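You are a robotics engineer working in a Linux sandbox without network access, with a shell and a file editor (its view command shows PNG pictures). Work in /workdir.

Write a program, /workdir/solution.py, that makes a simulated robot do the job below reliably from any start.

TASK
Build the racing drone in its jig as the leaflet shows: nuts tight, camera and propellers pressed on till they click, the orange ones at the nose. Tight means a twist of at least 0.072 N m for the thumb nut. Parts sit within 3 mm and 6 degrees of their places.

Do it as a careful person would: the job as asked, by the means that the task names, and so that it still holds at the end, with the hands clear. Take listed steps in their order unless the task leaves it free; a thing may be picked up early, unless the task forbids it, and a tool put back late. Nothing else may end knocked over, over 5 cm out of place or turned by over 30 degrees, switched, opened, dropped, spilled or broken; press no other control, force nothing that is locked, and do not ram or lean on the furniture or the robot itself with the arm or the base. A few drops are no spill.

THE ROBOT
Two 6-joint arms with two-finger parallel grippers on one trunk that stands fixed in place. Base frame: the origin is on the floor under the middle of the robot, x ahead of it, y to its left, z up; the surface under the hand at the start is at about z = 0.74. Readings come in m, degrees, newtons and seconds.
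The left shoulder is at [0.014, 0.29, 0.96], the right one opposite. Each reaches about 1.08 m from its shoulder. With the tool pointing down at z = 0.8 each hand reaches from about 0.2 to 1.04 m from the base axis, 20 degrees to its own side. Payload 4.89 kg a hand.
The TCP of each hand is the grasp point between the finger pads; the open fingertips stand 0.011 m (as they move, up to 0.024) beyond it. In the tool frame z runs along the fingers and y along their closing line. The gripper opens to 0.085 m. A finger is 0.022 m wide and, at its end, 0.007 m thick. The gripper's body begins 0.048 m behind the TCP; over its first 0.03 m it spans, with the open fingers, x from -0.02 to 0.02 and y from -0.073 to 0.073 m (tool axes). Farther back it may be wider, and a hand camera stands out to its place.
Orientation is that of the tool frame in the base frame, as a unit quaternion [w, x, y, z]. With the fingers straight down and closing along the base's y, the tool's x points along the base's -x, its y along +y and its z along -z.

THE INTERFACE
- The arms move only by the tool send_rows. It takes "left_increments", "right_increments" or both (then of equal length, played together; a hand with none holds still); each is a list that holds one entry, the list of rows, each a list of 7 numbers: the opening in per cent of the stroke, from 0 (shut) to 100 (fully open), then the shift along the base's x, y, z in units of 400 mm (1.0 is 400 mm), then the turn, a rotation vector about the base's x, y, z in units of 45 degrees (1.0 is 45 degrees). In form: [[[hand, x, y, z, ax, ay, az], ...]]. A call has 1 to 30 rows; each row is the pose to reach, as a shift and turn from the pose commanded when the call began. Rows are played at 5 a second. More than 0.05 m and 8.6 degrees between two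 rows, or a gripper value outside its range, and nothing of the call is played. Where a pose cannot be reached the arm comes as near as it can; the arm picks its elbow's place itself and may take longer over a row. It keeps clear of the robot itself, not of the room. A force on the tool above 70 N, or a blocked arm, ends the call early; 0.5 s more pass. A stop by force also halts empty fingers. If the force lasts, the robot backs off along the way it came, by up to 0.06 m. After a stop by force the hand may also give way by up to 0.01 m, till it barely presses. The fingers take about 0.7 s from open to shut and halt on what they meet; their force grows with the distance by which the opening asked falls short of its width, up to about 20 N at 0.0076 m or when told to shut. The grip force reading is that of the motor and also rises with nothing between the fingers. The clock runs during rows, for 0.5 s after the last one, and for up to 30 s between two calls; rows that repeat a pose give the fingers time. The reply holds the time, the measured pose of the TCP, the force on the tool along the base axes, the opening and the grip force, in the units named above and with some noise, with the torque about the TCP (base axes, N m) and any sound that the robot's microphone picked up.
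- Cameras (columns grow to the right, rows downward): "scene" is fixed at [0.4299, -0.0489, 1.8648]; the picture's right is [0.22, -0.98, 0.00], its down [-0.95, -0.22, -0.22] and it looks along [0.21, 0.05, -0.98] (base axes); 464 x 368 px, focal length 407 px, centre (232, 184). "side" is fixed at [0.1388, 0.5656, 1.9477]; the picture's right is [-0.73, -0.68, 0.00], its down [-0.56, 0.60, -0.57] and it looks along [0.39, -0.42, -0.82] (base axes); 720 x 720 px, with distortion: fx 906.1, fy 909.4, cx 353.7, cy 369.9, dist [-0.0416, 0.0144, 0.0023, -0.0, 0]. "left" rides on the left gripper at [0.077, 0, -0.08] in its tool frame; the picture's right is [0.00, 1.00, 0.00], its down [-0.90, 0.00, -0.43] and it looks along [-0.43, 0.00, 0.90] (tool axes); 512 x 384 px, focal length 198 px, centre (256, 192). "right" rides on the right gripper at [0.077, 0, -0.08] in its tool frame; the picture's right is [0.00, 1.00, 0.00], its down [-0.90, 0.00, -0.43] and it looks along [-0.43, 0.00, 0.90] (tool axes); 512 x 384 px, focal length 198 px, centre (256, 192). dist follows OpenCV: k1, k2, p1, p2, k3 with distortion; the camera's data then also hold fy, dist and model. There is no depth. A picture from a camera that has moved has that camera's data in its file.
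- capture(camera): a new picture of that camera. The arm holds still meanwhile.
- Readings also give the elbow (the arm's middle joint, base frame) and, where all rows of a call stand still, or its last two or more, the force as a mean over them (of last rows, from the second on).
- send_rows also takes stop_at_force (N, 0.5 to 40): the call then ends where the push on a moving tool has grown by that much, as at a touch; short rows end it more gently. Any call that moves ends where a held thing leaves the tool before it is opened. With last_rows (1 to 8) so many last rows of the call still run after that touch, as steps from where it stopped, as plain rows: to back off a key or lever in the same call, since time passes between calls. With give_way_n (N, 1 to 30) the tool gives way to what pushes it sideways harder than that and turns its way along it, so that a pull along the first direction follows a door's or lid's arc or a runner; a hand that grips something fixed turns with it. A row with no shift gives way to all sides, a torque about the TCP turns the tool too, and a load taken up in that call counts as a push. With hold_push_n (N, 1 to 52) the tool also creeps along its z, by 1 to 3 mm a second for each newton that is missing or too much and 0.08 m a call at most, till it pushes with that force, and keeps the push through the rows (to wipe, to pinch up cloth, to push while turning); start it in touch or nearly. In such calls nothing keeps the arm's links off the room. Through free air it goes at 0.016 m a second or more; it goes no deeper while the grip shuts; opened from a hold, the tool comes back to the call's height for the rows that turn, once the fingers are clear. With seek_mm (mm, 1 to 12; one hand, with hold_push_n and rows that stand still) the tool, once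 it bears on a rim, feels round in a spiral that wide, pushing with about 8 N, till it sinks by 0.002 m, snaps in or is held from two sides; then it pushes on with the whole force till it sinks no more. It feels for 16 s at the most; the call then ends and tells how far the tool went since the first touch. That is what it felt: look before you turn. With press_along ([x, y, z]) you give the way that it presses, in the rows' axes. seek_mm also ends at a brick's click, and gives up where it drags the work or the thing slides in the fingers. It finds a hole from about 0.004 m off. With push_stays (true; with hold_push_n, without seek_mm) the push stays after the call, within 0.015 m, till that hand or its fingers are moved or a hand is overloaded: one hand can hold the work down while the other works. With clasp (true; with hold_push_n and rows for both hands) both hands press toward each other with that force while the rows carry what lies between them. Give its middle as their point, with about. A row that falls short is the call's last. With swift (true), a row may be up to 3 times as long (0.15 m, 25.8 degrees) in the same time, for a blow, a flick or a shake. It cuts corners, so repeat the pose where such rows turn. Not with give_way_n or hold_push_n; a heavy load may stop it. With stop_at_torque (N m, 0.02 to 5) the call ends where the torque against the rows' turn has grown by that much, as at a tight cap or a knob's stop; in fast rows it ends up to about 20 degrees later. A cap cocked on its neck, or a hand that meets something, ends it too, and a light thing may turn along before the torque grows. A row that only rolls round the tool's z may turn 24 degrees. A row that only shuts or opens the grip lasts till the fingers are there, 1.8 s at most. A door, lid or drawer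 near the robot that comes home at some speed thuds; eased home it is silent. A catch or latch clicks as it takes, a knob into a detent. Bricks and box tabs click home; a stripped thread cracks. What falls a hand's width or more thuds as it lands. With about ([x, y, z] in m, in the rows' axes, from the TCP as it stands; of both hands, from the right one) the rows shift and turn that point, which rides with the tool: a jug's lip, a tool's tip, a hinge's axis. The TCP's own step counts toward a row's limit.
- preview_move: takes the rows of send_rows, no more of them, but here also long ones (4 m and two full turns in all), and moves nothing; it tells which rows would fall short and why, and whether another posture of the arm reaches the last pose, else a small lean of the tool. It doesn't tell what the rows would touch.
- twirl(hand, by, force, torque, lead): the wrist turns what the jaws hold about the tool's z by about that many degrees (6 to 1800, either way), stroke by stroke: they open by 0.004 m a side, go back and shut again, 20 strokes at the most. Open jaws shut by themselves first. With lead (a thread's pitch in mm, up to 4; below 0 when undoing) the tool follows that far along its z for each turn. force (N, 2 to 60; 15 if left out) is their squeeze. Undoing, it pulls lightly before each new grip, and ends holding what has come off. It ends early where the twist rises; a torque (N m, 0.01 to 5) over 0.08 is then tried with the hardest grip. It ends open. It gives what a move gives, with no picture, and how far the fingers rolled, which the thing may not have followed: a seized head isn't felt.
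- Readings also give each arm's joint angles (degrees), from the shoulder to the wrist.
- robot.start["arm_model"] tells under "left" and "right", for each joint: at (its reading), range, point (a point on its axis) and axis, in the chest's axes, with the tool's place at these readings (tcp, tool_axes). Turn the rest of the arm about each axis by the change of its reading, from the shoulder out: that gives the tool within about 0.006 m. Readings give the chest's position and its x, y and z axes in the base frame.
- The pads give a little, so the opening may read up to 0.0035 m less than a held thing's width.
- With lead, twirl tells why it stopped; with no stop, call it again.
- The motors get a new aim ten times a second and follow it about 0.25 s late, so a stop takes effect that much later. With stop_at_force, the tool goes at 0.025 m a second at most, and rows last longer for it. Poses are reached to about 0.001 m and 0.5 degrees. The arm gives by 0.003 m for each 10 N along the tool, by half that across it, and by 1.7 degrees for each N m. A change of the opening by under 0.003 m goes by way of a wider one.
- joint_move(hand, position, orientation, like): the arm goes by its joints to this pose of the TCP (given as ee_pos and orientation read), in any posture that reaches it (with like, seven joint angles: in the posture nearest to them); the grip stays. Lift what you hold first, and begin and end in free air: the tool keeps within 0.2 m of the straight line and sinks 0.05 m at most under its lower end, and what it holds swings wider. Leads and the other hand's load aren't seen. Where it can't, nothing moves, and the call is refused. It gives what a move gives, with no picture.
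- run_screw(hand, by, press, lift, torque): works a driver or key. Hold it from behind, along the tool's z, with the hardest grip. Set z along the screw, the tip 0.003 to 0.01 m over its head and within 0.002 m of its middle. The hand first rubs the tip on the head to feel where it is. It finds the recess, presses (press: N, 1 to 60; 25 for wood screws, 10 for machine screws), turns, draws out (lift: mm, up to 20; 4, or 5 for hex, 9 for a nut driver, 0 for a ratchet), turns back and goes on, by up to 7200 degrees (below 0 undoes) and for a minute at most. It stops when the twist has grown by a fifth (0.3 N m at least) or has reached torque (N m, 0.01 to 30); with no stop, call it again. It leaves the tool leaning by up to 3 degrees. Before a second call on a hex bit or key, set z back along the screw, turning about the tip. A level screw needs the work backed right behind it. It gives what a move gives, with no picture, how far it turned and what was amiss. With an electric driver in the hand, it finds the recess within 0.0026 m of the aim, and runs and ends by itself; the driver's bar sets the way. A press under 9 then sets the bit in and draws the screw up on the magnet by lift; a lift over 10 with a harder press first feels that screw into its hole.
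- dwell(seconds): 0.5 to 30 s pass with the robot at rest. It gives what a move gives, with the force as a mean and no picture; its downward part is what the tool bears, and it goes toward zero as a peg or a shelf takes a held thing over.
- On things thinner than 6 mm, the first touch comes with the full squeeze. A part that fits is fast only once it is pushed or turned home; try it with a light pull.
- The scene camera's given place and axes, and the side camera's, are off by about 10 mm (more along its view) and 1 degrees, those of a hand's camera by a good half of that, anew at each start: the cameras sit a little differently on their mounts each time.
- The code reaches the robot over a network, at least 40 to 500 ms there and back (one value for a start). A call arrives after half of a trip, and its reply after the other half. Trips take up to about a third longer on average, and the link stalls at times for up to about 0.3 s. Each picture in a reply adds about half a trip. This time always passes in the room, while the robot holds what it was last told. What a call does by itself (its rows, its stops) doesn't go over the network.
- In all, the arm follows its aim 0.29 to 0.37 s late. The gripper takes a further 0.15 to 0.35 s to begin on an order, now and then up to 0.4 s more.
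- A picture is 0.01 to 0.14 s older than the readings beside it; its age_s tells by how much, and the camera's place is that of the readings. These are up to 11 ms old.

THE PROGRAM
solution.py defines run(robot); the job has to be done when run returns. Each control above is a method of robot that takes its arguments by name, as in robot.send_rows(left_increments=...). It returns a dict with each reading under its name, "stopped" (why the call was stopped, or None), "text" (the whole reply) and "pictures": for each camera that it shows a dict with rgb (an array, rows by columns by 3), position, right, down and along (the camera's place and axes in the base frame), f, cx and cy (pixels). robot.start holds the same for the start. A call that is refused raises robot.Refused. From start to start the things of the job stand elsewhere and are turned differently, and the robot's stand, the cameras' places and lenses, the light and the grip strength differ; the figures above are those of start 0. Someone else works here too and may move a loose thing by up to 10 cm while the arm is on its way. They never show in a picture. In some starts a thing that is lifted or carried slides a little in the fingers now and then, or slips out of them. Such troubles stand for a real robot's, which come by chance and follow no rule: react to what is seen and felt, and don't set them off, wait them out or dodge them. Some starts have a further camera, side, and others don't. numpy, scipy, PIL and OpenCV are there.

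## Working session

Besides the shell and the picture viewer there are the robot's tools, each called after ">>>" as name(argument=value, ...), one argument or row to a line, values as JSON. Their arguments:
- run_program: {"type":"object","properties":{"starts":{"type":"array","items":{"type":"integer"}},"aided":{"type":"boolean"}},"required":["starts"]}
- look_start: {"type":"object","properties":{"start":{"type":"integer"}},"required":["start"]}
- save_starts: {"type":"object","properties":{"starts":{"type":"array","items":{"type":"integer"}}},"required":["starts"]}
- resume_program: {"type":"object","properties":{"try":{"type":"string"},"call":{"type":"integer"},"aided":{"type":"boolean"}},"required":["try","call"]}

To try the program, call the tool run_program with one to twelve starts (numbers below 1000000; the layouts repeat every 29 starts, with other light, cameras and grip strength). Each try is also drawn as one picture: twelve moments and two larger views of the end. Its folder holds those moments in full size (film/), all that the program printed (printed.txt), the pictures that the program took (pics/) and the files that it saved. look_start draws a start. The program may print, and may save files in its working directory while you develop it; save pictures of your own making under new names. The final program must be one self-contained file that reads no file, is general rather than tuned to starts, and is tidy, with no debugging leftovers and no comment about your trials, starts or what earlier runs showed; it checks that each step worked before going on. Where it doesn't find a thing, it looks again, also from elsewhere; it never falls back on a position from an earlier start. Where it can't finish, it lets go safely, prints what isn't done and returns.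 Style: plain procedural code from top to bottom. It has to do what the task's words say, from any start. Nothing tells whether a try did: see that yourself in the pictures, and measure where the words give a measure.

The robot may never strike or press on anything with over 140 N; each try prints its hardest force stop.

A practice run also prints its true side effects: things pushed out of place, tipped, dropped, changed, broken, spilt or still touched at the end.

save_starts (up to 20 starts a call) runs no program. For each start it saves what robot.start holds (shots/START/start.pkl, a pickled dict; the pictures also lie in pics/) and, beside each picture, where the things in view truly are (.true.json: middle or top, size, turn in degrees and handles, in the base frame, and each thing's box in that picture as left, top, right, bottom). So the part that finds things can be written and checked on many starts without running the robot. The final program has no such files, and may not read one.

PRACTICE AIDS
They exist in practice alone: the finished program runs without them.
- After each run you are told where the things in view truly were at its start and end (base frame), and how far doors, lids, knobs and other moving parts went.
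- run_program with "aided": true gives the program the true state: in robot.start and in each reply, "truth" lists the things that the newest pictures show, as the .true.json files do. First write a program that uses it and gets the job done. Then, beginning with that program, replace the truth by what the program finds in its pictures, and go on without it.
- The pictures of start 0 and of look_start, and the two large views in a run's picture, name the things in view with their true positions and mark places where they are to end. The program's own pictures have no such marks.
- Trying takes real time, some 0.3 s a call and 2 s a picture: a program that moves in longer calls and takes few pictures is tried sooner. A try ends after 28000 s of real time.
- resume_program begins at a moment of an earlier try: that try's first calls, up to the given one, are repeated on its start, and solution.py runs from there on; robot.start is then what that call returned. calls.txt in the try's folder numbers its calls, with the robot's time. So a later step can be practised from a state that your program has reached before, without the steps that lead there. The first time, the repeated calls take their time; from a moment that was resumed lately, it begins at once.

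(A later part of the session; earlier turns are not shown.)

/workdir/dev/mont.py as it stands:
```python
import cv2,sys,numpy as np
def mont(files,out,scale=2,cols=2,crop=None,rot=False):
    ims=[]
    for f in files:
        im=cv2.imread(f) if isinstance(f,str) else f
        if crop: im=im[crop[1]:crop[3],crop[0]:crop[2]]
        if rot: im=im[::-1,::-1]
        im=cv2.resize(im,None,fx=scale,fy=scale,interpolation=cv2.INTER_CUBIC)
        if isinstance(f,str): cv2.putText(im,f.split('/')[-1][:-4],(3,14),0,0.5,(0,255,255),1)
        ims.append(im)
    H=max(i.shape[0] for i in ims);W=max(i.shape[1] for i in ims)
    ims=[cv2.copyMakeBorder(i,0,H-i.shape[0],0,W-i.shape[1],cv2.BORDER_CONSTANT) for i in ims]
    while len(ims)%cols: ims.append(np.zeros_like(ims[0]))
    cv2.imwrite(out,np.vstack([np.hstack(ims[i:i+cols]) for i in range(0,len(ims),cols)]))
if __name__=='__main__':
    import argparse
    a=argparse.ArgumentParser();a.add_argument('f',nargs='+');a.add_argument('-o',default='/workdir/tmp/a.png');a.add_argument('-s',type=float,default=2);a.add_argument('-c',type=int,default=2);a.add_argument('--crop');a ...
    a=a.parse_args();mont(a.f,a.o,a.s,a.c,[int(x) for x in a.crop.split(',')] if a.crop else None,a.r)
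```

```bash
cd /workdir; cat src/d_jig.py src/e_stock.py
```

```text
# ---------------------------------------------------------------- the jig and the cameras' mounts

def blobs_of(picture, mask, least, most):
    """The places on the table of a mask's patches whose area lies between two bounds, the largest first."""
    _, _, stats, centres = cv2.connectedComponentsWithStats(mask.astype(np.uint8))
    eye, found = lens_at(picture)[:3, 3], []
    for size, centre in zip(stats[1:, cv2.CC_STAT_AREA], centres[1:]):
        place = point_at(picture, centre, W["table"] + 8)
        area = size * ((place - eye) @ lens_at(picture)[:3, 2] / picture["f"]) ** 2
        if size >= 4 and least < area < most and length(place - eye) < 650:
            found.append((area, place))
    return [place for _, place in sorted(found, key=lambda blob: -blob[0])]


def best_of(results):
    return max(results, key=lambda result: result[0], default=(-1.0, None))


def match(picture, shape, rests, near, spread, step=15):
    """The pose near a place in which a shape best matches a picture, and its score."""
    middle = (shape["corners"].min(0) + shape["corners"].max(0)) / 2
    frames = [flat(0, 0, W["table"], yaw) @ rest for rest, turn in rests for yaw in range(0, turn, step)]
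    rough = [likeness(picture, shape, pose((near - apply(frame, middle)) * (1, 1, 0)) @ frame, spread)
             for frame in frames]
    rough.sort(key=lambda result: -result[0])
    return best_of(likeness(picture, shape, turned(frame, apply(frame, middle), (0, 0, yaw)), 8)
                   for _, frame in rough[:3] for yaw in (0, -step / 3, step / 3))


def spot_jig(picture):
    """The jig's rough pose and its score: white plate, black base and orange socket."""
    dark = cv2.morphologyEx((picture["colours"] == DARK).astype(np.uint8), cv2.MORPH_CLOSE, np.ones((5, 5)))
    results = []
    for place in blobs_of(picture, dark, 2500, 20000):
        score, frame = match(picture, SHAPES["jig"], [(np.eye(4), 360)], place, 35)
        frame, _, met = fit([picture], SHAPES["jig"], frame, (20, 20, 10, 0, 0, 8), spans=(8, 6, 4, 3, 2))
        socket = covered(picture, SHAPES["jig"]["solids"][8:9], frame, 1)
        if (picture["colours"][socket] == ORANGE).sum() > 0.08 * socket.sum():
            results.append((score * met, frame))
    return best_of(results)


def find_jig():
    """Seeks the jig in the first pictures, then from other places, and parks both hands."""
    first = W["robot"].start["pictures"]
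    score, W["jig"] = best_of(spot_jig(picture_of(hand, first[hand])) for hand in HANDS if hand in first)
    for hand in HANDS:
        park(hand)
    for x, y in ((600, 100), (750, 0), (600, 300), (450, 0)):
        for hand in HANDS:
            if score < 0.3:
                glide(hand, hand_pose((x, y * SIDE[hand], 1050)))
                score, W["jig"] = spot_jig(look(hand))
                park(hand)
    return score >= 0.3


def fit_mount(hand, pictures):
    """Fits the jig and a camera's mount to views of the jig. Tells whether they agree."""
    score, frame = best_of(spot_jig(picture) for picture in pictures[:1])
    frame = frame if score > 0.3 else W["jig"]
    for spans, height in (((16, 12, 8, 6, 4, 3), 10), ((3, 2, 2, 2), 0)):
        frame, mount, met = fit(pictures, SHAPES["jig"], frame, (10, 10, height, 0, 0, 3, 8, 8, 10, 1, 1, 1),
                                spans=spans)
        W["mount"][hand] = W["mount"][hand] @ mount
        if not W["sighted"] and abs(frame[2, 3] - W["table"]) > 2.5:
            W["table"] = frame[2, 3]
        frame[2, 3] = W["table"]
    if met > 0.8:
        W["jig"] = frame
        W["sighted"].add(hand)
    return met > 0.8


def sight_in(hand):
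    """Finds how a hand's camera sits on its mount, from views of the jig all round. Gives the pictures."""
    for farther in (0, 40):
        pictures, W["mount"][hand] = [], np.eye(4)
        for yaw, distance, pitch in ((0, 260, 8), (110, 190, 0), (60, 210, 22), (0, 190, 28), (-40, 170, 8),
                                     (-70, 230, 18), (-140, 190, 0)):
            tool = view_of(apply(W["jig"], (0, 0, 15)), yaw * SIDE[hand], distance + farther, pitch)
            if reachable(hand, tool):
                glide(hand, tool)
                pictures.append(look(hand))
        if len(pictures) > 3 and fit_mount(hand, pictures):
            return pictures
    return []


def survey(hand):
    """Pictures of a hand's half of the bench."""
    pictures = []
    for x, y, yaw, pitch in ((170, 320, -110, 14), (90, 190, 0, 12), (-40, 310, 0, 0), (-220, 220, 0, 0)):
        glide(hand, hand_pose(apply(W["jig"], (x, y * SIDE[hand], 250)), yaw * SIDE[hand], (0, -pitch)))
        pictures.append(look(hand))
    return pictures


# ---------------------------------------------------------------- what lies on the bench

UPRIGHT = np.eye(4)
LOOKS = {  # how many there are, the colours to seek and their area, and the ways to lie with the yaws that differ
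    "top plate": (1, [(DARK,), (DARK, GREY)], 2000, 9000, [(UPRIGHT, 180)]),
    "arm": (4, [(DARK,), (DARK, GREY)], 700, 5000, [(UPRIGHT, 360)]),
    "speed controller": (1, [(BLUE,)], 400, 2600, [(UPRIGHT, 360)]),
    "camera": (1, [(RED,)], 120, 1200, [(UPRIGHT, 360)]),
    "orange propeller": (2, [(ORANGE,)], 500, 2600, [(UPRIGHT, 180)]),
    "teal propeller": (2, [(TEAL,)], 500, 2600, [(UPRIGHT, 180)]),
    "standoff": (4, [(PURPLE,)], 35, 700, [(UPRIGHT, 1), (pose((0, 0, 5.9), (0, 90, 0)), 180)]),
    "nut": (4, [(GOLD,)], 25, 420, [(UPRIGHT, 1)]),
    "flight controller": (1, [(GREEN, WHITE, GREY, DARK, OTHER)], 700, 2600, [(UPRIGHT, 360)]),
}
SURE = 0.55
CELL, MAP_CORNER, MAP_SIZE = 4, np.array([150, -900]), np.array([1200, 1800])
CELLS = np.moveaxis(np.mgrid[:MAP_SIZE[0]:CELL, :MAP_SIZE[1]:CELL], 0, -1) + MAP_CORNER + CELL / 2


def known_things():
    return [{"kind": "jig", "frame": W["jig"]}] + W["built"] + W["loose"]


def corners_of(part):
    return apply(part["frame"], SHAPES[part["kind"]]["corners"])


def middle_of(part):
    return (corners_of(part).min(0) + corners_of(part).max(0)) / 2


def disc(size):
    return cv2.getStructuringElement(cv2.MORPH_ELLIPSE, (size // 2 * 2 + 1,) * 2)


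def broad(mask, width):
    """The cells of a map's mask that belong to patches at least so wide."""
    return cv2.morphologyEx(mask.astype(np.uint8), cv2.MORPH_OPEN, disc(width // CELL)) > 0


def silhouettes(picture, things, margin):
    mask = np.zeros(picture["colours"].shape, bool)
    for thing in things:
        mask |= covered(picture, SHAPES[thing["kind"]]["solids"], thing["frame"], margin)
    return mask


def plan_of(picture):
    """A picture's colours laid out on the table's map, with the known things marked."""
    colours = np.where(silhouettes(picture, known_things(), 2), KNOWN, picture["colours"])
    return colours_at({"colours": colours}, pixels_of(picture, np.insert(CELLS, 2, W["table"], axis=-1)))


def cell_of(place):
    return tuple(((place[:2] - MAP_CORNER).clip(0, MAP_SIZE - 1) // CELL).astype(int))


def in_clear_view(picture, part):
    """Whether a picture looks steeply down on most of a part."""
    sight = middle_of(part) - lens_at(picture)[:3, 3]
    shown = colours_at(picture, pixels_of(picture, corners_of(part))) != UNSEEN
    return shown.mean() > 0.8 and length(sight[:2]) < -0.8 * sight[2]


def measure(pictures, part, spans=(6, 4, 3, 2)):
    """Refines the pose of a part that rests on the table or on another thing, and rates it."""
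    shape, middle = SHAPES[part["kind"]], middle_of(part)
    views = [picture for picture in pictures
             if (colours_at(picture, pixels_of(picture, corners_of(part))) != UNSEEN).mean() > 0.6]
    views = sorted(views, key=lambda picture: length(lens_at(picture)[:3, 3] - middle))[:3] or pictures
    part["frame"] = fit(views, shape, part["frame"], (8, 8, 6 * (len(views) > 1), 0, 0, 10), spans=spans)[0]
    height = corners_of(part)[:, 2].min() - W["table"]
    if height < 3.5:
        part["frame"] = fit(views, shape, raised(part["frame"], -height), (8, 8, 0, 0, 0, 10), spans=(3, 2, 2))[0]
    part["score"] = np.mean(sorted(likeness(picture, shape, part["frame"])[0] for picture in views)[-2:])
    return part


def take_stock(pictures):
    """Brings the list of loose parts up to date with new pictures."""
    for picture in pictures:
        W["loose"] = [part for part in W["loose"] if not in_clear_view(picture, part)
                      or likeness(picture, SHAPES[part["kind"]], part["frame"], 4)[0] > 0.15]
    for picture in pictures:
        picture["backdrop"] = broad(~np.isin(plan_of(picture), (TABLE, KNOWN)), 70)
    for kind, (count, seeds, least, most, rests) in LOOKS.items():
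        count -= len(of_kind(W["built"], kind))
        for seed, picture in product(seeds, pictures):
            if not count or (GREY in seed and len(of_kind(W["loose"], kind)) >= count):
                break
            sharing = [thing for thing in known_things() if np.isin(seed, SHAPES[thing["kind"]]["colours"]).any()]
            mask = np.isin(picture["colours"], seed) & ~silhouettes(picture, sharing, 3)
            for place in blobs_of(picture, mask, least, most):
                if not picture["backdrop"][cell_of(place)]:
                    matches = [match(picture, SHAPES[kind], [rest], place, most ** 0.5 / 2.5) for rest in rests]
                    consider(pictures, kind, [frame for score, frame in matches
                                              if score > 0.25 and stands_out(picture, kind, frame)])
        ranked = sorted(of_kind(W["loose"], kind), key=lambda part: -part["score"])
        W["loose"] = without(W["loose"], *(part for part in ranked[count:] if part["score"] < SURE or not count))


def stands_out(picture, kind, frame):
    """Whether a match has a colour of its own, or the table or known things all round it."""
    solids = SHAPES[kind]["solids"]
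    ring = covered(picture, solids, frame, 6) & ~covered(picture, solids, frame, 3)
    ring &= ~silhouettes(picture, known_things(), 2) & (picture["colours"] != UNSEEN)
    return solids[0]["colour"] in (RED, TEAL, PURPLE) or (picture["colours"][ring] != TABLE).sum() <= 0.25 * ring.sum()


def consider(pictures, kind, frames):
    """Lists the best of some matches of one patch, if it bears measuring and beats what is listed at that place."""
    if frames:
        part = max((measure(pictures, {"kind": kind, "frame": frame}) for frame in frames), key=lambda part: part["score"])
        rivals = [other for other in of_kind(W["loose"], kind) if length(middle_of(other) - middle_of(part)) < 14]
        if part["score"] > max([0.27] + [other["score"] for other in rivals]):
            W["loose"] = without(W["loose"], *rivals) + [part]


def of_kind(things, kind):
    return [thing for thing in things if thing["kind"] == kind]


def without(things, *others):
    return [thing for thing in things if not any(thing is other for other in others)]


def map_bench(pictures):
    """Maps the heights of all that is no part: low clutter, the tray, the leaning leaflets and the walls."""
    plans = np.array([plan_of(picture) for picture in pictures])
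    _, patches, stats, _ = cv2.connectedComponentsWithStats((plans == TABLE).any(0).astype(np.uint8))
    W["bare"] = bare = patches == 1 + stats[1:, cv2.CC_STAT_AREA].argmax()
    taken = ~bare & ((~np.isin(plans, (KNOWN, UNSEEN))).sum(0) >= (plans == KNOWN).sum(0))
    tall, depth = broad(taken & ~broad((plans == RED).any(0), 50), 90), np.zeros(bare.shape)
    for row in range(np.argmax(bare.sum(1) > 100) + 10, len(depth)):
        depth[row] = (depth[row - 1] + CELL) * (tall[max(row - 10, 0):row + 10].any(0) & taken[row])
    heights = np.maximum(12 * broad(taken, 8), 35 * (broad(taken, 70) & (depth == 0)))
    heights = np.maximum(heights, cv2.dilate(np.minimum(1.8 * depth, 300), disc(3)))
    W["bench"] = np.kron(heights, np.ones((CELL, CELL))).astype(np.float32)
    for hand in HANDS:
        W["wall"][hand] = np.percentile((bare * CELLS[..., 1] * SIDE[hand]).max(1)[bare.any(1)], 85)
```

```bash
cd /workdir; cat src/f_plan.py; cat dev/sol.py
```

```text
# ---------------------------------------------------------------- room to work

FIXED, OPENING, TRAVEL_HEIGHT = -1, 9.0, 88.0
MARGINS = ((1.5, np.inf), (3, 22), (6, 8), (11, 2))  # a sideways margin, and the cost of not having it
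AROUND = np.array([(np.cos(angle), np.sin(angle)) for angle in np.arange(8) * np.pi / 4])


def draw_relief():
    """Maps the height of all that stands on the table, and which loose part is on top."""
    heights, owners = np.zeros(MAP_SIZE, np.float32), np.full(MAP_SIZE, FIXED, np.int16)
    things = known_things()
    solids = [(apply(thing["frame"], solid["corners"]), max(number - len(things) + len(W["loose"]), FIXED))
              for number, thing in enumerate(things) for solid in SHAPES[thing["kind"]]["solids"]]
    for corners, owner in sorted(solids, key=lambda solid: solid[0][:, 2].max()):
        outline = cv2.convexHull(np.rint(corners[:, 1::-1] - MAP_CORNER[::-1]).astype(np.int32))
        cv2.fillConvexPoly(heights, outline, corners[:, 2].max() - W["table"])
        cv2.fillConvexPoly(owners, outline, owner)
    owners[W["bench"] > heights] = FIXED
    W.update(heights=np.maximum(heights, W["bench"]), owners=owners, drawn=list(W["loose"]), costs={})


def struck_by(points, margin, part):
    """The owners of all that reaches up to some points, within a sideways margin, but for one part."""
    cells = np.rint(points[:, :2] - MAP_CORNER).astype(int).clip(12, MAP_SIZE - 13)
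    (first, left), (last, right) = cells.min(0) - 12, cells.max(0) + 13
    low = points[:, 2] - W["table"] - 0.3 < W["heights"][first:last, left:right].max()
    rows, columns = np.moveaxis(cells[low, None] + np.rint(margin * AROUND).astype(int), -1, 0)
    struck = W["heights"][rows, columns] > points[low, 2:] - W["table"] - 0.3
    return {owner for owner in np.unique(W["owners"][rows, columns][struck])
            if owner == FIXED or W["drawn"][owner] is not part}


@lru_cache(None)
def hand_points(width):
    """Points on the hand, both shut on a width and opened from it."""
    return np.vstack([skin_of(hand_shape(width + OPENING)), skin_of(shape_of(*hand_shape(width)["solids"][4::4]))])


def overhead(tool, points):
    """The pose above another one, in which points that ride on the tool are at travelling height."""
    return raised(tool, max(0, W["table"] + TRAVEL_HEIGHT - apply(tool, points)[:, 2].min()))


def cost_of_pose(hand, tool, width, part):
    """What it costs to have the hand at a pose, and the loose parts that are in the way there."""
    key = hand, width, id(part), np.rint(tool * 20 + 0.01).astype(int).tobytes()
    if key not in W["costs"]:
        fits = reachable(hand, tool) and reachable(hand, raised(tool, TRAVEL_HEIGHT))
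        W["costs"][key] = cost_of_room(apply(tool, hand_points(width)), part) if fits else (np.inf, [])
    return W["costs"][key]


def cost_of_room(points, part):
    for margin, cost in MARGINS:
        owners = struck_by(points, margin, part)
        if owners and cost == np.inf and FIXED not in owners:
            return 150 * len(owners), [W["drawn"][owner] for owner in owners]
        if owners:
            return cost, []
    return 0, []


def crowding(part, frame, margin, height):
    """The loose parts that would touch a part at a pose, higher up than a height."""
    points = apply(raised(frame, height), SKINS[part["kind"]])
    return [W["drawn"][owner] for owner in struck_by(points, 1, part) | struck_by(points, margin, part)
            if owner != FIXED]


def travel(hand, goal, gap=None):
    """Takes a hand up, across and down to a pose, round the leaflets, with the other hand out of its way."""
    for other in HANDS:
        if other != hand:
            park(other)
    draw_relief()
    load, points = W["load"][hand], hand_points(round(max(W["gap"][hand] - OPENING, 1)))[::3]
    if load:
        points = np.vstack([points, apply(inverse(load["hold"]), SKINS[load["kind"]][::3])])
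    ends = [overhead(tool, points) for tool in (W["aim"][hand], goal)]
    for back in (0, 60, 120, 200):
        way = [ends[0], *(pose((-back, 0, 0)) @ end for end in ends if back), ends[1]]
        path = [tool for first, second in zip(way, way[1:]) for tool in line(hand, first, second, 20)]
        if not any(struck_by(apply(raised(tool, -4), points), 3 if back else 8, None)
                   or not reachable(hand, tool) for tool in path[1:-2]):
            break
    else:
        way = ends
    stops = [tool for tool, before in zip(way + [goal], [W["aim"][hand]] + way) if max(apart(tool, before)) > 0.5]
    if stops or gap is not None:
        glide(hand, *stops, gap=gap)
    return apart(W["tool"][hand], goal)[0] < 10


def view(target, distance, hands=HANDS):
    """A picture of a place, from the handiest pose in reach. Gives None where there is no such pose."""
    draw_relief()
    options = []
    for hand, yaw, pitch in product(hands, range(-150, 180, 30), (0, 15, 30, 45)):
        tool = view_of(target, yaw, distance, pitch)
        if reachable(hand, tool):
            options.append((cost_of_going(hand, tool) + pitch, hand, tool))
    for _, hand, tool in sorted(options, key=lambda option: option[0]):
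        if not struck_by(apply(raised(tool, -10), hand_points(76)), 11, None):
            return look(hand) if travel(hand, tool, 85) else None
    return None


# ---------------------------------------------------------------- choosing a grip

ALL_ROUND, FINE_PITCHES = range(0, 360, 15), (0, 8, 16, -8, -16)
GRIPS = {  # the place along the part, the width there, the height of the tips and the hand's yaws
    "arm": [(83, 16, 1.2, (0, 180))],
    "speed controller": [(0, 42, 1.0, (0, 180))],
    "flight controller": [(0, 38, 1.0, (0, 90, 180, 270))],
    "camera": [(0, 18, 10, (0, 180))],
    "standoff": [(0, 12, 20, ALL_ROUND)],
    "top plate": [(0, 36, 4.2, (0, 180)), (0, 40, 4.2, (90, 270))],
    "nut": [(0, 15, 2.5, ALL_ROUND)],
    "orange propeller": [(0, 14, 9.5, range(0, 360, 30))],
    "teal propeller": [(0, 14, 9.5, range(0, 360, 30))],
}
ROUGH_GRIPS = {"arm": [(125, 26, 11, ALL_ROUND)], "camera": [(-4.4, 27, 10, (90, 270))]}  # only to shift a part
LYING_GRIPS = {"standoff": [(7, 12, 1.2, (0, 180))]}


@lru_cache(None)
def hold_at(along, width, height, yaw, pitch):
    """The tool's pose in a part's frame. Pitched fingers have their lower corner near the place of the grip."""
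    slope = np.radians(pitch)
    ahead = 11 * np.cos(slope) * np.clip(pitch / 25, -0.7, 0.7)
    return (flat(along, 0, 0, yaw) @ pose((ahead, 0, height + 11 * abs(np.sin(slope))), (0, -pitch, 0)) @ DOWN
            @ pose((0, 0, -reach_of_tips(width))))


def is_upright(part):
    return part["frame"][2, 2] > 0.9


def holds_on(part, pitches, rough):
    """The ways to hold a part as it lies: a cost, the width and the tool's pose in the part's frame."""
    grips, level = GRIPS[part["kind"]] + ROUGH_GRIPS.get(part["kind"], []) * rough, np.eye(4)
    if not is_upright(part):
        grips, (x, y, _), axis = LYING_GRIPS[part["kind"]] * rough, middle_of(part), part["frame"][:3, 2]
        heading = np.degrees(np.arctan2(axis[1], axis[0]))
        level = inverse(part["frame"]) @ flat(x, y, corners_of(part)[:, 2].min(), heading)
    return [(abs(pitch) * (1.2 if pitch > 0 else 1.4), width, level @ hold_at(along, width, height, yaw, pitch))
            for along, width, height, yaws in grips for yaw in yaws for pitch in pitches]


def cost_of_turning(hand, first, second):
    return abs(unwound_yaw(hand, first) - unwound_yaw(hand, second)) / 25


def cost_of_going(hand, tool):
    wrong_side = max(0, (W["jig"][1, 3] - tool[1, 3]) * SIDE[hand])
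    return cost_of_turning(hand, W["aim"][hand], tool) + (apart(W["aim"][hand], tool)[0] + 5 * wrong_side) / 150


def best_move(parts, goals, pitches, rough=False):
    """The cheapest way to take one of some parts to one of some poses, or None."""
    starts = [(cost + cost_of_going(hand, part["frame"] @ hold) + 30 * part.get("failures", 0), part, hand, width, hold)
              for part in parts for cost, width, hold in holds_on(part, pitches, rough) for hand in HANDS
              if reachable(hand, part["frame"] @ hold)]
    best = {"cost": np.inf}
    for cost, part, hand, width, hold in sorted(starts, key=lambda start: start[0]):
        if cost >= best["cost"]:
            break
        taking, first = cost_of_pose(hand, part["frame"] @ hold, width, part)
        for goal in goals if cost + taking < best["cost"] else []:
            leaving, second = cost_of_pose(hand, goal @ hold, width, part)
            total = cost + taking + leaving
            if total < best["cost"]:
                total += cost_of_turning(hand, part["frame"] @ hold, goal @ hold)
            if total < best["cost"]:
                best = {"cost": total, "part": part, "hand": hand, "width": width, "hold": hold, "goal": goal,
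                        "in the way": first + second}
    return best if "part" in best else None


def free_spots(part):
    """Poses on the bare table with room all round for a part, those near the jig first."""
    empty = W["bare"] & (W["heights"].reshape(-1, CELL, W["bare"].shape[1], CELL).max((1, 3)) == 0)
    room = CELL * cv2.distanceTransform(empty.astype(np.uint8), cv2.DIST_L2, 5)
    corners = SHAPES[part["kind"]]["corners"]
    middle = (corners.min(0) + corners.max(0)) / 2 * (1, 1, 0)
    places = CELLS[room > length((corners - middle)[:, :2]).max() + 30]
    handy = (3 * W["jig"][:2, 3] + middle_of(part)[:2]) / 4 - (120, 0)
    spots = []
    while len(places) and len(spots) < 6:
        spots.append(places[length(places - handy).argmin()])
        places = places[length(places - spots[-1]) > 70]
    return [[flat(x, y, W["table"], yaw) @ pose(-middle) for yaw in range(0, 360, 30)] for x, y in spots]


def move_aside(part, seats=None):
    """A move that stands a part on a free spot, if possible one from which it can go to a seat."""
    pitches = (0, 12, 24, 36, 48, 60, -12, -24, -36, -48, -60) if is_upright(part) else (35, -55, 45, -45)
    for goals, _ in product(free_spots(part), range(1 if is_upright(part) else 2)):
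        if not is_upright(part):
            part["frame"] = part["frame"] @ pose((0, 0, 29.8), (180, 0, 0))
        move = best_move([part], goals, pitches, rough=True)
        while move and seats and not best_move([{"kind": part["kind"], "frame": move["goal"]}], seats, FINE_PITCHES):
            goals = without(goals, move["goal"])
            move = best_move([part], goals, pitches, rough=True)
        if move:
            return move
    return None
"""dev: loads the sources as one module and replays logs"""
import sys,glob,pickle,os,types,time
sys.path.insert(0,'/workdir/dev')
_src=''.join(open(f).read() for f in sorted(glob.glob('/workdir/src/[a-w]_*.py')))
open('/workdir/tmp/whole.py','w').write(_src)
exec(compile(_src,'/workdir/tmp/whole.py','exec'))
from mont import mont
def tag(t): pass
np.set_printoptions(suppress=True,linewidth=190,precision=2)
def load(run): return pickle.load(open(glob.glob(f'/workdir/runs/{run}*/log.pkl')[0],'rb'))
def replay(run,fresh=True,starts=True,hook=None):
    L=load(run); P=[]; t=None; n=0
    for name,kw,rep in L:
        if name=='start':
            if fresh: begin(types.SimpleNamespace(start=rep))
            else: note(rep)
            if hook: hook()
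            if starts and fresh:
                for h in HANDS:
                    if h in rep['pictures']: p=picture_of(h,rep['pictures'][h]); p.update(tag='start',n=0,truth=rep.get('truth'),gap=W['gap'][h]); P.append(p)
            continue
        if name=='tag': t=rep; continue
        n+=1
        if name=='capture':
            if kw['camera'] in HANDS:
                p=picture_of(kw['camera'],rep['pictures'][kw['camera']]); p.update(tag=t,n=n,truth=rep.get('truth'),gap=W['gap'][kw['camera']]); P.append(p); t=None
        elif 'left_ee_pos' in rep: note(rep)
    return P
def old005():
    import logs
    begin(types.SimpleNamespace(start=pickle.load(open('/workdir/shots/0/start.pkl','rb'))))
    st=W['reply']; P=[]; mount0()
    for h in HANDS: picture_of(h,st['pictures'][h])
    for s in logs.snaps('005_start0'):
        note(s['at']); p=picture_of(s['hand'],s); p['tag']=s['tag']; p['gap']=W['gap'][s['hand']]; P.append(p)
    return P
def mount0():
    W['sighted']=set(HANDS)
    W['mount']['left']=pose((0.021,-3.513,9.685),(-0.594,-0.637,0.068)); W['mount']['right']=pose((0.096,5.373,2.088),(-0.172,-0.145,-0.023))
PAL=np.array([(255,0,255),(112,134,154),(60,0,0),(255,255,255),(150,150,150),(0,0,0),(255,0,0),(255,130,0),(255,230,0),(0,160,0),(0,220,220),(0,60,255),(140,40,200)],np.uint8)
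def bgr(p): return np.ascontiguousarray(p['rgb'].clip(0,255).astype(np.uint8)[:,:,::-1])
def labels(p): return np.ascontiguousarray(PAL[p['colours']][:,:,::-1])
def overlay(p,items,size=400,pad=12,whole=False,img=None):
    """items: (shape,frame)"""
    im=bgr(p) if img is None else img
    if whole: lo,hi=np.array([0,0]),np.array([512,384])
    else:
        c=np.vstack([pixels_of(p,apply(f,s['corners'])) for s,f in items]); m=(c.min(0)+c.max(0))/2; r=min(np.ptp(c,axis=0).max()/2+pad,256)
        lo,hi=np.rint(m-r).astype(int),np.rint(m+r).astype(int)
    sc=size/(hi-lo)[0]
    M=np.array([[sc,0,(0.5-lo[0])*sc-0.5],[0,sc,(0.5-lo[1])*sc-0.5]])
    im=cv2.warpAffine(im,M,(size,int(round((hi-lo)[1]*sc))),flags=cv2.INTER_CUBIC)
    for s,f in items:
        pts,found,ac,_=edges_of(p,s,f,lens_at(p),2)
        for q in found: cv2.circle(im,tuple(np.rint(M@np.r_[q,1]).astype(int).tolist()),1,(0,0,255),-1)
        for q in pixels_of(p,apply(f,pts)): cv2.circle(im,tuple(np.rint(M@np.r_[q,1]).astype(int).tolist()),1,(0,255,0),-1)
    return im
def xyz(f): return np.r_[f[:3,3],yaw_of(f)]
S10=[0,1,3,4,9,10,14,19,23,27]
def load(run): return pickle.load(open(glob.glob(f'/workdir/runs/{run}/log.pkl')[0],'rb'))
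def startup(run):
    P=replay(run)
    i0=[i for i,p in enumerate(P) if p['tag']=='cal']; i1=[i for i,p in enumerate(P) if p['tag']=='survey']
    sc,W['jig']=best_of(spot_jig(p) for p in P[:i0[0]+1]); pics=[]
    for h,a,b in zip(HANDS,i0,i1):
        assert fit_mount(h,P[a:b]); pics=P[b:b+3]+pics+P[a:b]
    return pics
def benchpic(scale=0.5):
    im=np.zeros((*MAP_SIZE,3),np.uint8); im[np.kron(W['bare'],np.ones((CELL,CELL)))>0]=(120,90,60)
    b=W['bench']; im[b>0]=np.stack([np.minimum(b+60,255)]*3,-1)[b>0]
    for t in known_things():
        for so in SHAPES[t['kind']]['solids']:
            c=(apply(t['frame'],so['corners'])[:,:2]-MAP_CORNER)[:,::-1]
            cv2.fillConvexPoly(im,cv2.convexHull(np.rint(c).astype(np.int32)),PAL[so['colour']][::-1].tolist())
    for h in HANDS: y=int(W['wall'][h]*SIDE[h]-MAP_CORNER[1]); cv2.line(im,(y,0),(y,1199),(0,0,255),2)
    return cv2.resize(im[::-1,::-1],None,fx=scale,fy=scale,interpolation=cv2.INTER_AREA)
import json
NAMES={'motor arm':'arm','push-on propeller':'propeller','thumb nut':'nut'}
def truth(s): return json.load(open(glob.glob(f'/workdir/shots/{s%29}/pics/*scene*.true.json')[0]))['things']
def compare(s):
    o=[]
    for t in truth(s):
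        k=NAMES.get(t['name'],t['name']); c=1000*np.array(t['centre'])
        d=[middle_of(p)-c for p in W['loose'] if p['kind'].endswith(k)]
        d=min(d,key=length) if d else np.full(3,999.)
        if length(d)>(3 if k not in('arm','speed controller') else 7): o.append((k,c,d.round(1)))
    return o
```

```bash
cd /workdir; grep -n "" runs/011_start0/out.txt | sed -n '/built 16/,$p' | cut -c1-220 | grep -v "  load\|examine"
```

```text
274:CHECKPOINT 449 built 16 cpu 39
275:MOVE teal propeller right final 15 [ 788.11 -232.51  740.     92.53] tool 62.53476381912002 [ 7.1  -3.69] -> [855.55  58.12 789.5   44.8 ] 14.800204870650226 [ 2.04 -7.73]
278:  #455 t=1410.2 at grip: err [ 0.08 -0.4   0.23] F [0.1 0.2 0.1] gap 23.2
279:  #456 t=1412.2 shut: err [ 0.08 -0.4   0.43] F [-1.1 -0.5 -0.9] gap 14.8
282:  #460 t=1418.4 hover: err [ 0.98 -0.36 -0.6 ] F [ 0.   0.  -0.1] gap 14.8
285:  #464 t=1423.7 settled: err [ 0.18 -0.06  0.  ] F [ 0.3 -0.1  0.1] gap 14.8
286:  #465 t=1425.1 touch 9.3 side [0.28 0.14]: err [0. 0. 0.] F [-0.6  0.4  1. ] gap 14.8 stopped in row 4 (right hand): the force on the tool changed by as much as was asked; the commanded pose now lies on the row's li
287:  #469 t=1431.5 settled: err [ 0.28 -0.06 -0.1 ] F [-0.5 -0.2  0.8] gap 14.8
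288:  #470 t=1433.0 touch 8.5 side [ 0.48 -0.06]: err [0. 0. 0.] F [-1.1 -0.4  1.1] gap 14.8 stopped in row 4 (right hand): the force on the tool changed by as much as was asked; the commanded pose now lies on the row's 
289:  #475 t=1441.0 settled: err [-0.32  0.44  0.1 ] F [-0.5  0.3  0.5] gap 14.8
290:  #476 t=1442.2 touch 9.4 side [-0.32  0.64]: err [0. 0. 0.] F [ 1.1 -0.3  0.9] gap 14.8 stopped in row 3 (right hand): the force on the tool changed by as much as was asked; the commanded pose now lies on the row's 
291:  #478 t=1445.5 settled: err [ 0.18 -0.16  0.1 ] F [-0.7 -0.3  0. ] gap 14.8
292:  #479 t=1446.8 touch 9.6 side [ 0.18 -0.16]: err [0. 0. 0.] F [0.1 0.5 0.4] gap 14.8 stopped in row 3 (right hand): the force on the tool changed by as much as was asked; the commanded pose now lies on the row's lin
293:  #480 t=1448.4 settled: err [-0.12  0.14  0.1 ] F [-0.1 -0.2 -0.8] gap 14.8
294:  #481 t=1449.9 touch 8.0 side [0.58 0.14]: err [0. 0. 0.] F [ 0.2 -0.5  0.7] gap 14.8 stopped in row 4 (right hand): the force on the tool changed by as much as was asked; the commanded pose now lies on the row's li
295:  #482 t=1451.6 press 0.7: err [0. 0. 0.] F [0.9 0.5 1.8] gap 14.8 heard: snap stopped in row 6 (right hand): the force on the tool changed by as much as was asked; the commanded pose now lies on the row's line, as f
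296:  #483 t=1453.0 press 0.7: err [0. 0. 0.] F [ 0.9 -0.7  1.1] gap 14.8 stopped in row 4 (right hand): the force on the tool changed by as much as was asked; the commanded pose now lies on the row's line, as far along 
297:  #484 t=1454.3 press 0.6: err [0. 0. 0.] F [-0.4 -0.3  1.3] gap 14.8 stopped in row 3 (right hand): the force on the tool changed by as much as was asked; the commanded pose now lies on the row's line, as far along 
298:  #485 t=1455.6 press 0.6: err [0. 0. 0.] F [ 0.2 -0.2  1.2] gap 14.8 stopped in row 3 (right hand): the force on the tool changed by as much as was asked; the commanded pose now lies on the row's line, as far along 
299:  #486 t=1457.0 eased 0.6: err [-0.3   0.   -0.34] F [3.9 2.2 0.3] gap 14.8
300:  seated [-0.45 -0.85  0.    0.34] 0.85 0.09
301:CHECKPOINT 489 built 17 cpu 41
302:MOVE teal propeller right final 4 [ 833.75 -251.92  740.     92.23] tool 2.227820153466872 [ 0. -0.] -> [ 854.94 -118.66  789.5   134.8 ] 44.80020487065025 [ 0. -0.]
305:  #495 t=1469.6 at grip: err [-0.99  0.17 -0.08] F [-0.1 -0.6 -0.7] gap 23.8
306:  #497 t=1473.2 shut: err [-0.59 -0.33  0.12] F [ 0.6 -0.8 -0.1] gap 14.7
309:  #501 t=1479.3 hover: err [0.09 0.08 0.4 ] F [-0.5 -0.1  0.7] gap 14.7
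312:  #504 t=1482.9 settled: err [-0.11  0.28  0.1 ] F [-0.5  0.3  0.1] gap 14.7
313:  #505 t=1484.7 touch 0.8 side [-0.31  0.08]: err [0. 0. 0.] F [-1.5 -1.2  0.1] gap 14.7 heard: snap stopped in row 6 (right hand): the force on the tool changed by as much as was asked; the commanded pose now lies o
314:  #506 t=1486.0 press 0.8: err [0. 0. 0.] F [-0.3 -0.2  0.4] gap 14.7 stopped in row 3 (right hand): the force on the tool changed by as much as was asked; the commanded pose now lies on the row's line, as far along 
315:  #507 t=1487.3 press 0.8: err [0. 0. 0.] F [ 0.2 -0.3  1. ] gap 14.7 stopped in row 3 (right hand): the force on the tool changed by as much as was asked; the commanded pose now lies on the row's line, as far along 
316:  #508 t=1488.6 press 0.8: err [0. 0. 0.] F [-0.9  0.   1.1] gap 14.7 stopped in row 3 (right hand): the force on the tool changed by as much as was asked; the commanded pose now lies on the row's line, as far along 
317:  #509 t=1489.9 press 0.8: err [0. 0. 0.] F [-0.4 -0.1  0.9] gap 14.7 stopped in row 3 (right hand): the force on the tool changed by as much as was asked; the commanded pose now lies on the row's line, as far along 
318:  #510 t=1491.3 eased 0.8: err [ 0.   -0.1  -0.26] F [0.  0.3 0.3] gap 14.7
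319:  seated [ 0.19 -0.61  0.    0.05] 0.83 0.9
320:CHECKPOINT 513 built 18 cpu 42
321:MOVE orange propeller right final 4 [ 728.65 -236.69  740.     77.8 ] tool 47.798581726804976 [ 0. -0.] -> [678.78  58.73 789.5  134.8 ] 104.80020487065023 [0. 0.]
324:  #519 t=1503.4 at grip: err [-0.1  -0.41  0.12] F [-0.6 -0.4  0. ] gap 23.7
325:  #520 t=1505.4 shut: err [-0.1  -0.41  0.12] F [ 0.3  0.  -0.6] gap 14.8
328:  #524 t=1511.6 hover: err [-0.07  0.02  0.4 ] F [ 0.3  0.1 -0.7] gap 14.8
331:  #527 t=1515.2 settled: err [-0.17 -0.08  0.3 ] F [ 0.   0.1 -0.3] gap 14.8
332:  #528 t=1516.5 touch 9.2 side [ 0.13 -0.18]: err [0. 0. 0.] F [-0.1 -0.2  1.3] gap 14.8 stopped in row 3 (right hand): the force on the tool changed by as much as was asked; the commanded pose now lies on the row's 
333:  #529 t=1518.1 settled: err [0.23 0.22 0.  ] F [-0.4 -0.1  0.1] gap 14.8
334:  #530 t=1520.0 touch 0.4 side [0.33 1.02]: err [0. 0. 0.] F [0.2 0.4 1. ] gap 14.8 heard: snap stopped in row 6 (right hand): the force on the tool changed by as much as was asked; the commanded pose now lies on the
335:  #531 t=1521.3 press 0.3: err [0. 0. 0.] F [-1.   0.1  1.5] gap 14.8 stopped in row 3 (right hand): the force on the tool changed by as much as was asked; the commanded pose now lies on the row's line, as far along 
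336:  #532 t=1522.6 press 0.3: err [0. 0. 0.] F [-0.9 -0.4  1.3] gap 14.8 stopped in row 3 (right hand): the force on the tool changed by as much as was asked; the commanded pose now lies on the row's line, as far along 
337:  #533 t=1523.9 press 0.3: err [0. 0. 0.] F [-0.1 -0.1  2.1] gap 14.8 stopped in row 3 (right hand): the force on the tool changed by as much as was asked; the commanded pose now lies on the row's line, as far along 
338:  #534 t=1525.2 press 0.3: err [0. 0. 0.] F [-0.3  0.7  2.4] gap 14.8 stopped in row 3 (right hand): the force on the tool changed by as much as was asked; the commanded pose now lies on the row's line, as far along 
339:  #535 t=1526.6 eased 0.3: err [ 0.   -0.1  -0.69] F [-0.2 -0.5  0.7] gap 14.8
340:  seated [ 0.21 -1.85  0.    0.06] 0.85 0.68
341:CHECKPOINT 538 built 19 cpu 43
342:MOVE orange propeller right final 3 [ 599.35 -194.29  740.     14.5 ] tool 104.49537931084812 [0. 0.] -> [ 678.16 -118.04  789.5    44.8 ] 134.80020487065025 [0. 0.]
345:  #544 t=1539.0 at grip: err [-0.66 -0.03  0.12] F [ 0.6 -0.2  0. ] gap 24.0
346:  #545 t=1541.0 shut: err [-0.66 -0.03  0.22] F [ 0.1 -0.2 -0.6] gap 14.8
349:  #549 t=1546.5 hover: err [-0.47  0.95 -0.1 ] F [0.3 0.  0.1] gap 14.8
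352:  #554 t=1553.3 settled: err [ 0.13 -0.05  0.3 ] F [ 0.2  0.8 -0.2] gap 14.8
353:  #555 t=1554.7 touch 8.7 side [0.33 0.15]: err [0. 0. 0.] F [-0.1  0.7 -0.4] gap 14.8 stopped in row 4 (right hand): the force on the tool changed by as much as was asked; the commanded pose now lies on the row's li
354:  #556 t=1556.3 settled: err [-0.17  0.15  0.2 ] F [-0.2  0.   0.6] gap 14.8
355:  #557 t=1557.6 touch 9.3 side [ 0.23 -0.45]: err [0. 0. 0.] F [0.6 0.7 1.1] gap 14.8 stopped in row 3 (right hand): the force on the tool changed by as much as was asked; the commanded pose now lies on the row's lin
356:  #559 t=1560.8 settled: err [-0.27 -0.05  0.  ] F [-0.7 -0.7  0.3] gap 14.8
357:  #560 t=1562.2 touch 8.2 side [0.23 0.15]: err [0. 0. 0.] F [-0.5  1.  -0.2] gap 14.8 stopped in row 4 (right hand): the force on the tool changed by as much as was asked; the commanded pose now lies on the row's li
358:  #562 t=1565.4 settled: err [-0.07  0.25 -0.2 ] F [0.1 0.  0.8] gap 14.8
359:  #563 t=1566.7 touch 8.4 side [0.13 0.15]: err [0. 0. 0.] F [-0.8 -0.1 -0.4] gap 14.8 stopped in row 3 (right hand): the force on the tool changed by as much as was asked; the commanded pose now lies on the row's li
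360:  #568 t=1574.8 settled: err [-0.37 -0.15 -0.8 ] F [-0.1  0.2  0.6] gap 14.8
361:  #569 t=1576.0 touch 9.6 side [-0.37 -0.25]: err [0. 0. 0.] F [-0.3 -0.5  0.9] gap 14.8 stopped in row 3 (right hand): the force on the tool changed by as much as was asked; the commanded pose now lies on the row's 
362:  #570 t=1577.3 press 9.5: err [0. 0. 0.] F [0.  0.2 1.4] gap 14.8 stopped in row 3 (right hand): the force on the tool changed by as much as was asked; the commanded pose now lies on the row's line, as far along as 
363:  #571 t=1578.5 press 9.3: err [0. 0. 0.] F [ 0.5 -0.7  2.1] gap 14.8 stopped in row 3 (right hand): the force on the tool changed by as much as was asked; the commanded pose now lies on the row's line, as far along 
364:  #572 t=1579.9 press 7.5: err [0. 0. 0.] F [ 0.2  0.2 -1. ] gap 14.8 stopped in row 3 (right hand): the force on the tool changed by as much as was asked; the commanded pose now lies on the row's line, as far along 
365:  #573 t=1581.5 press 0.6: err [0. 0. 0.] F [-1.7  0.8  1.4] gap 14.8 heard: snap stopped in row 5 (right hand): the force on the tool changed by as much as was asked; the commanded pose now lies on the row's line, a
366:  #574 t=1582.9 eased 0.7: err [ 0.  -0.2 -0.3] F [-1.   3.7  0.9] gap 14.8
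367:  seated [-1.09 -0.53  0.    0.21] 0.85 0.77
```

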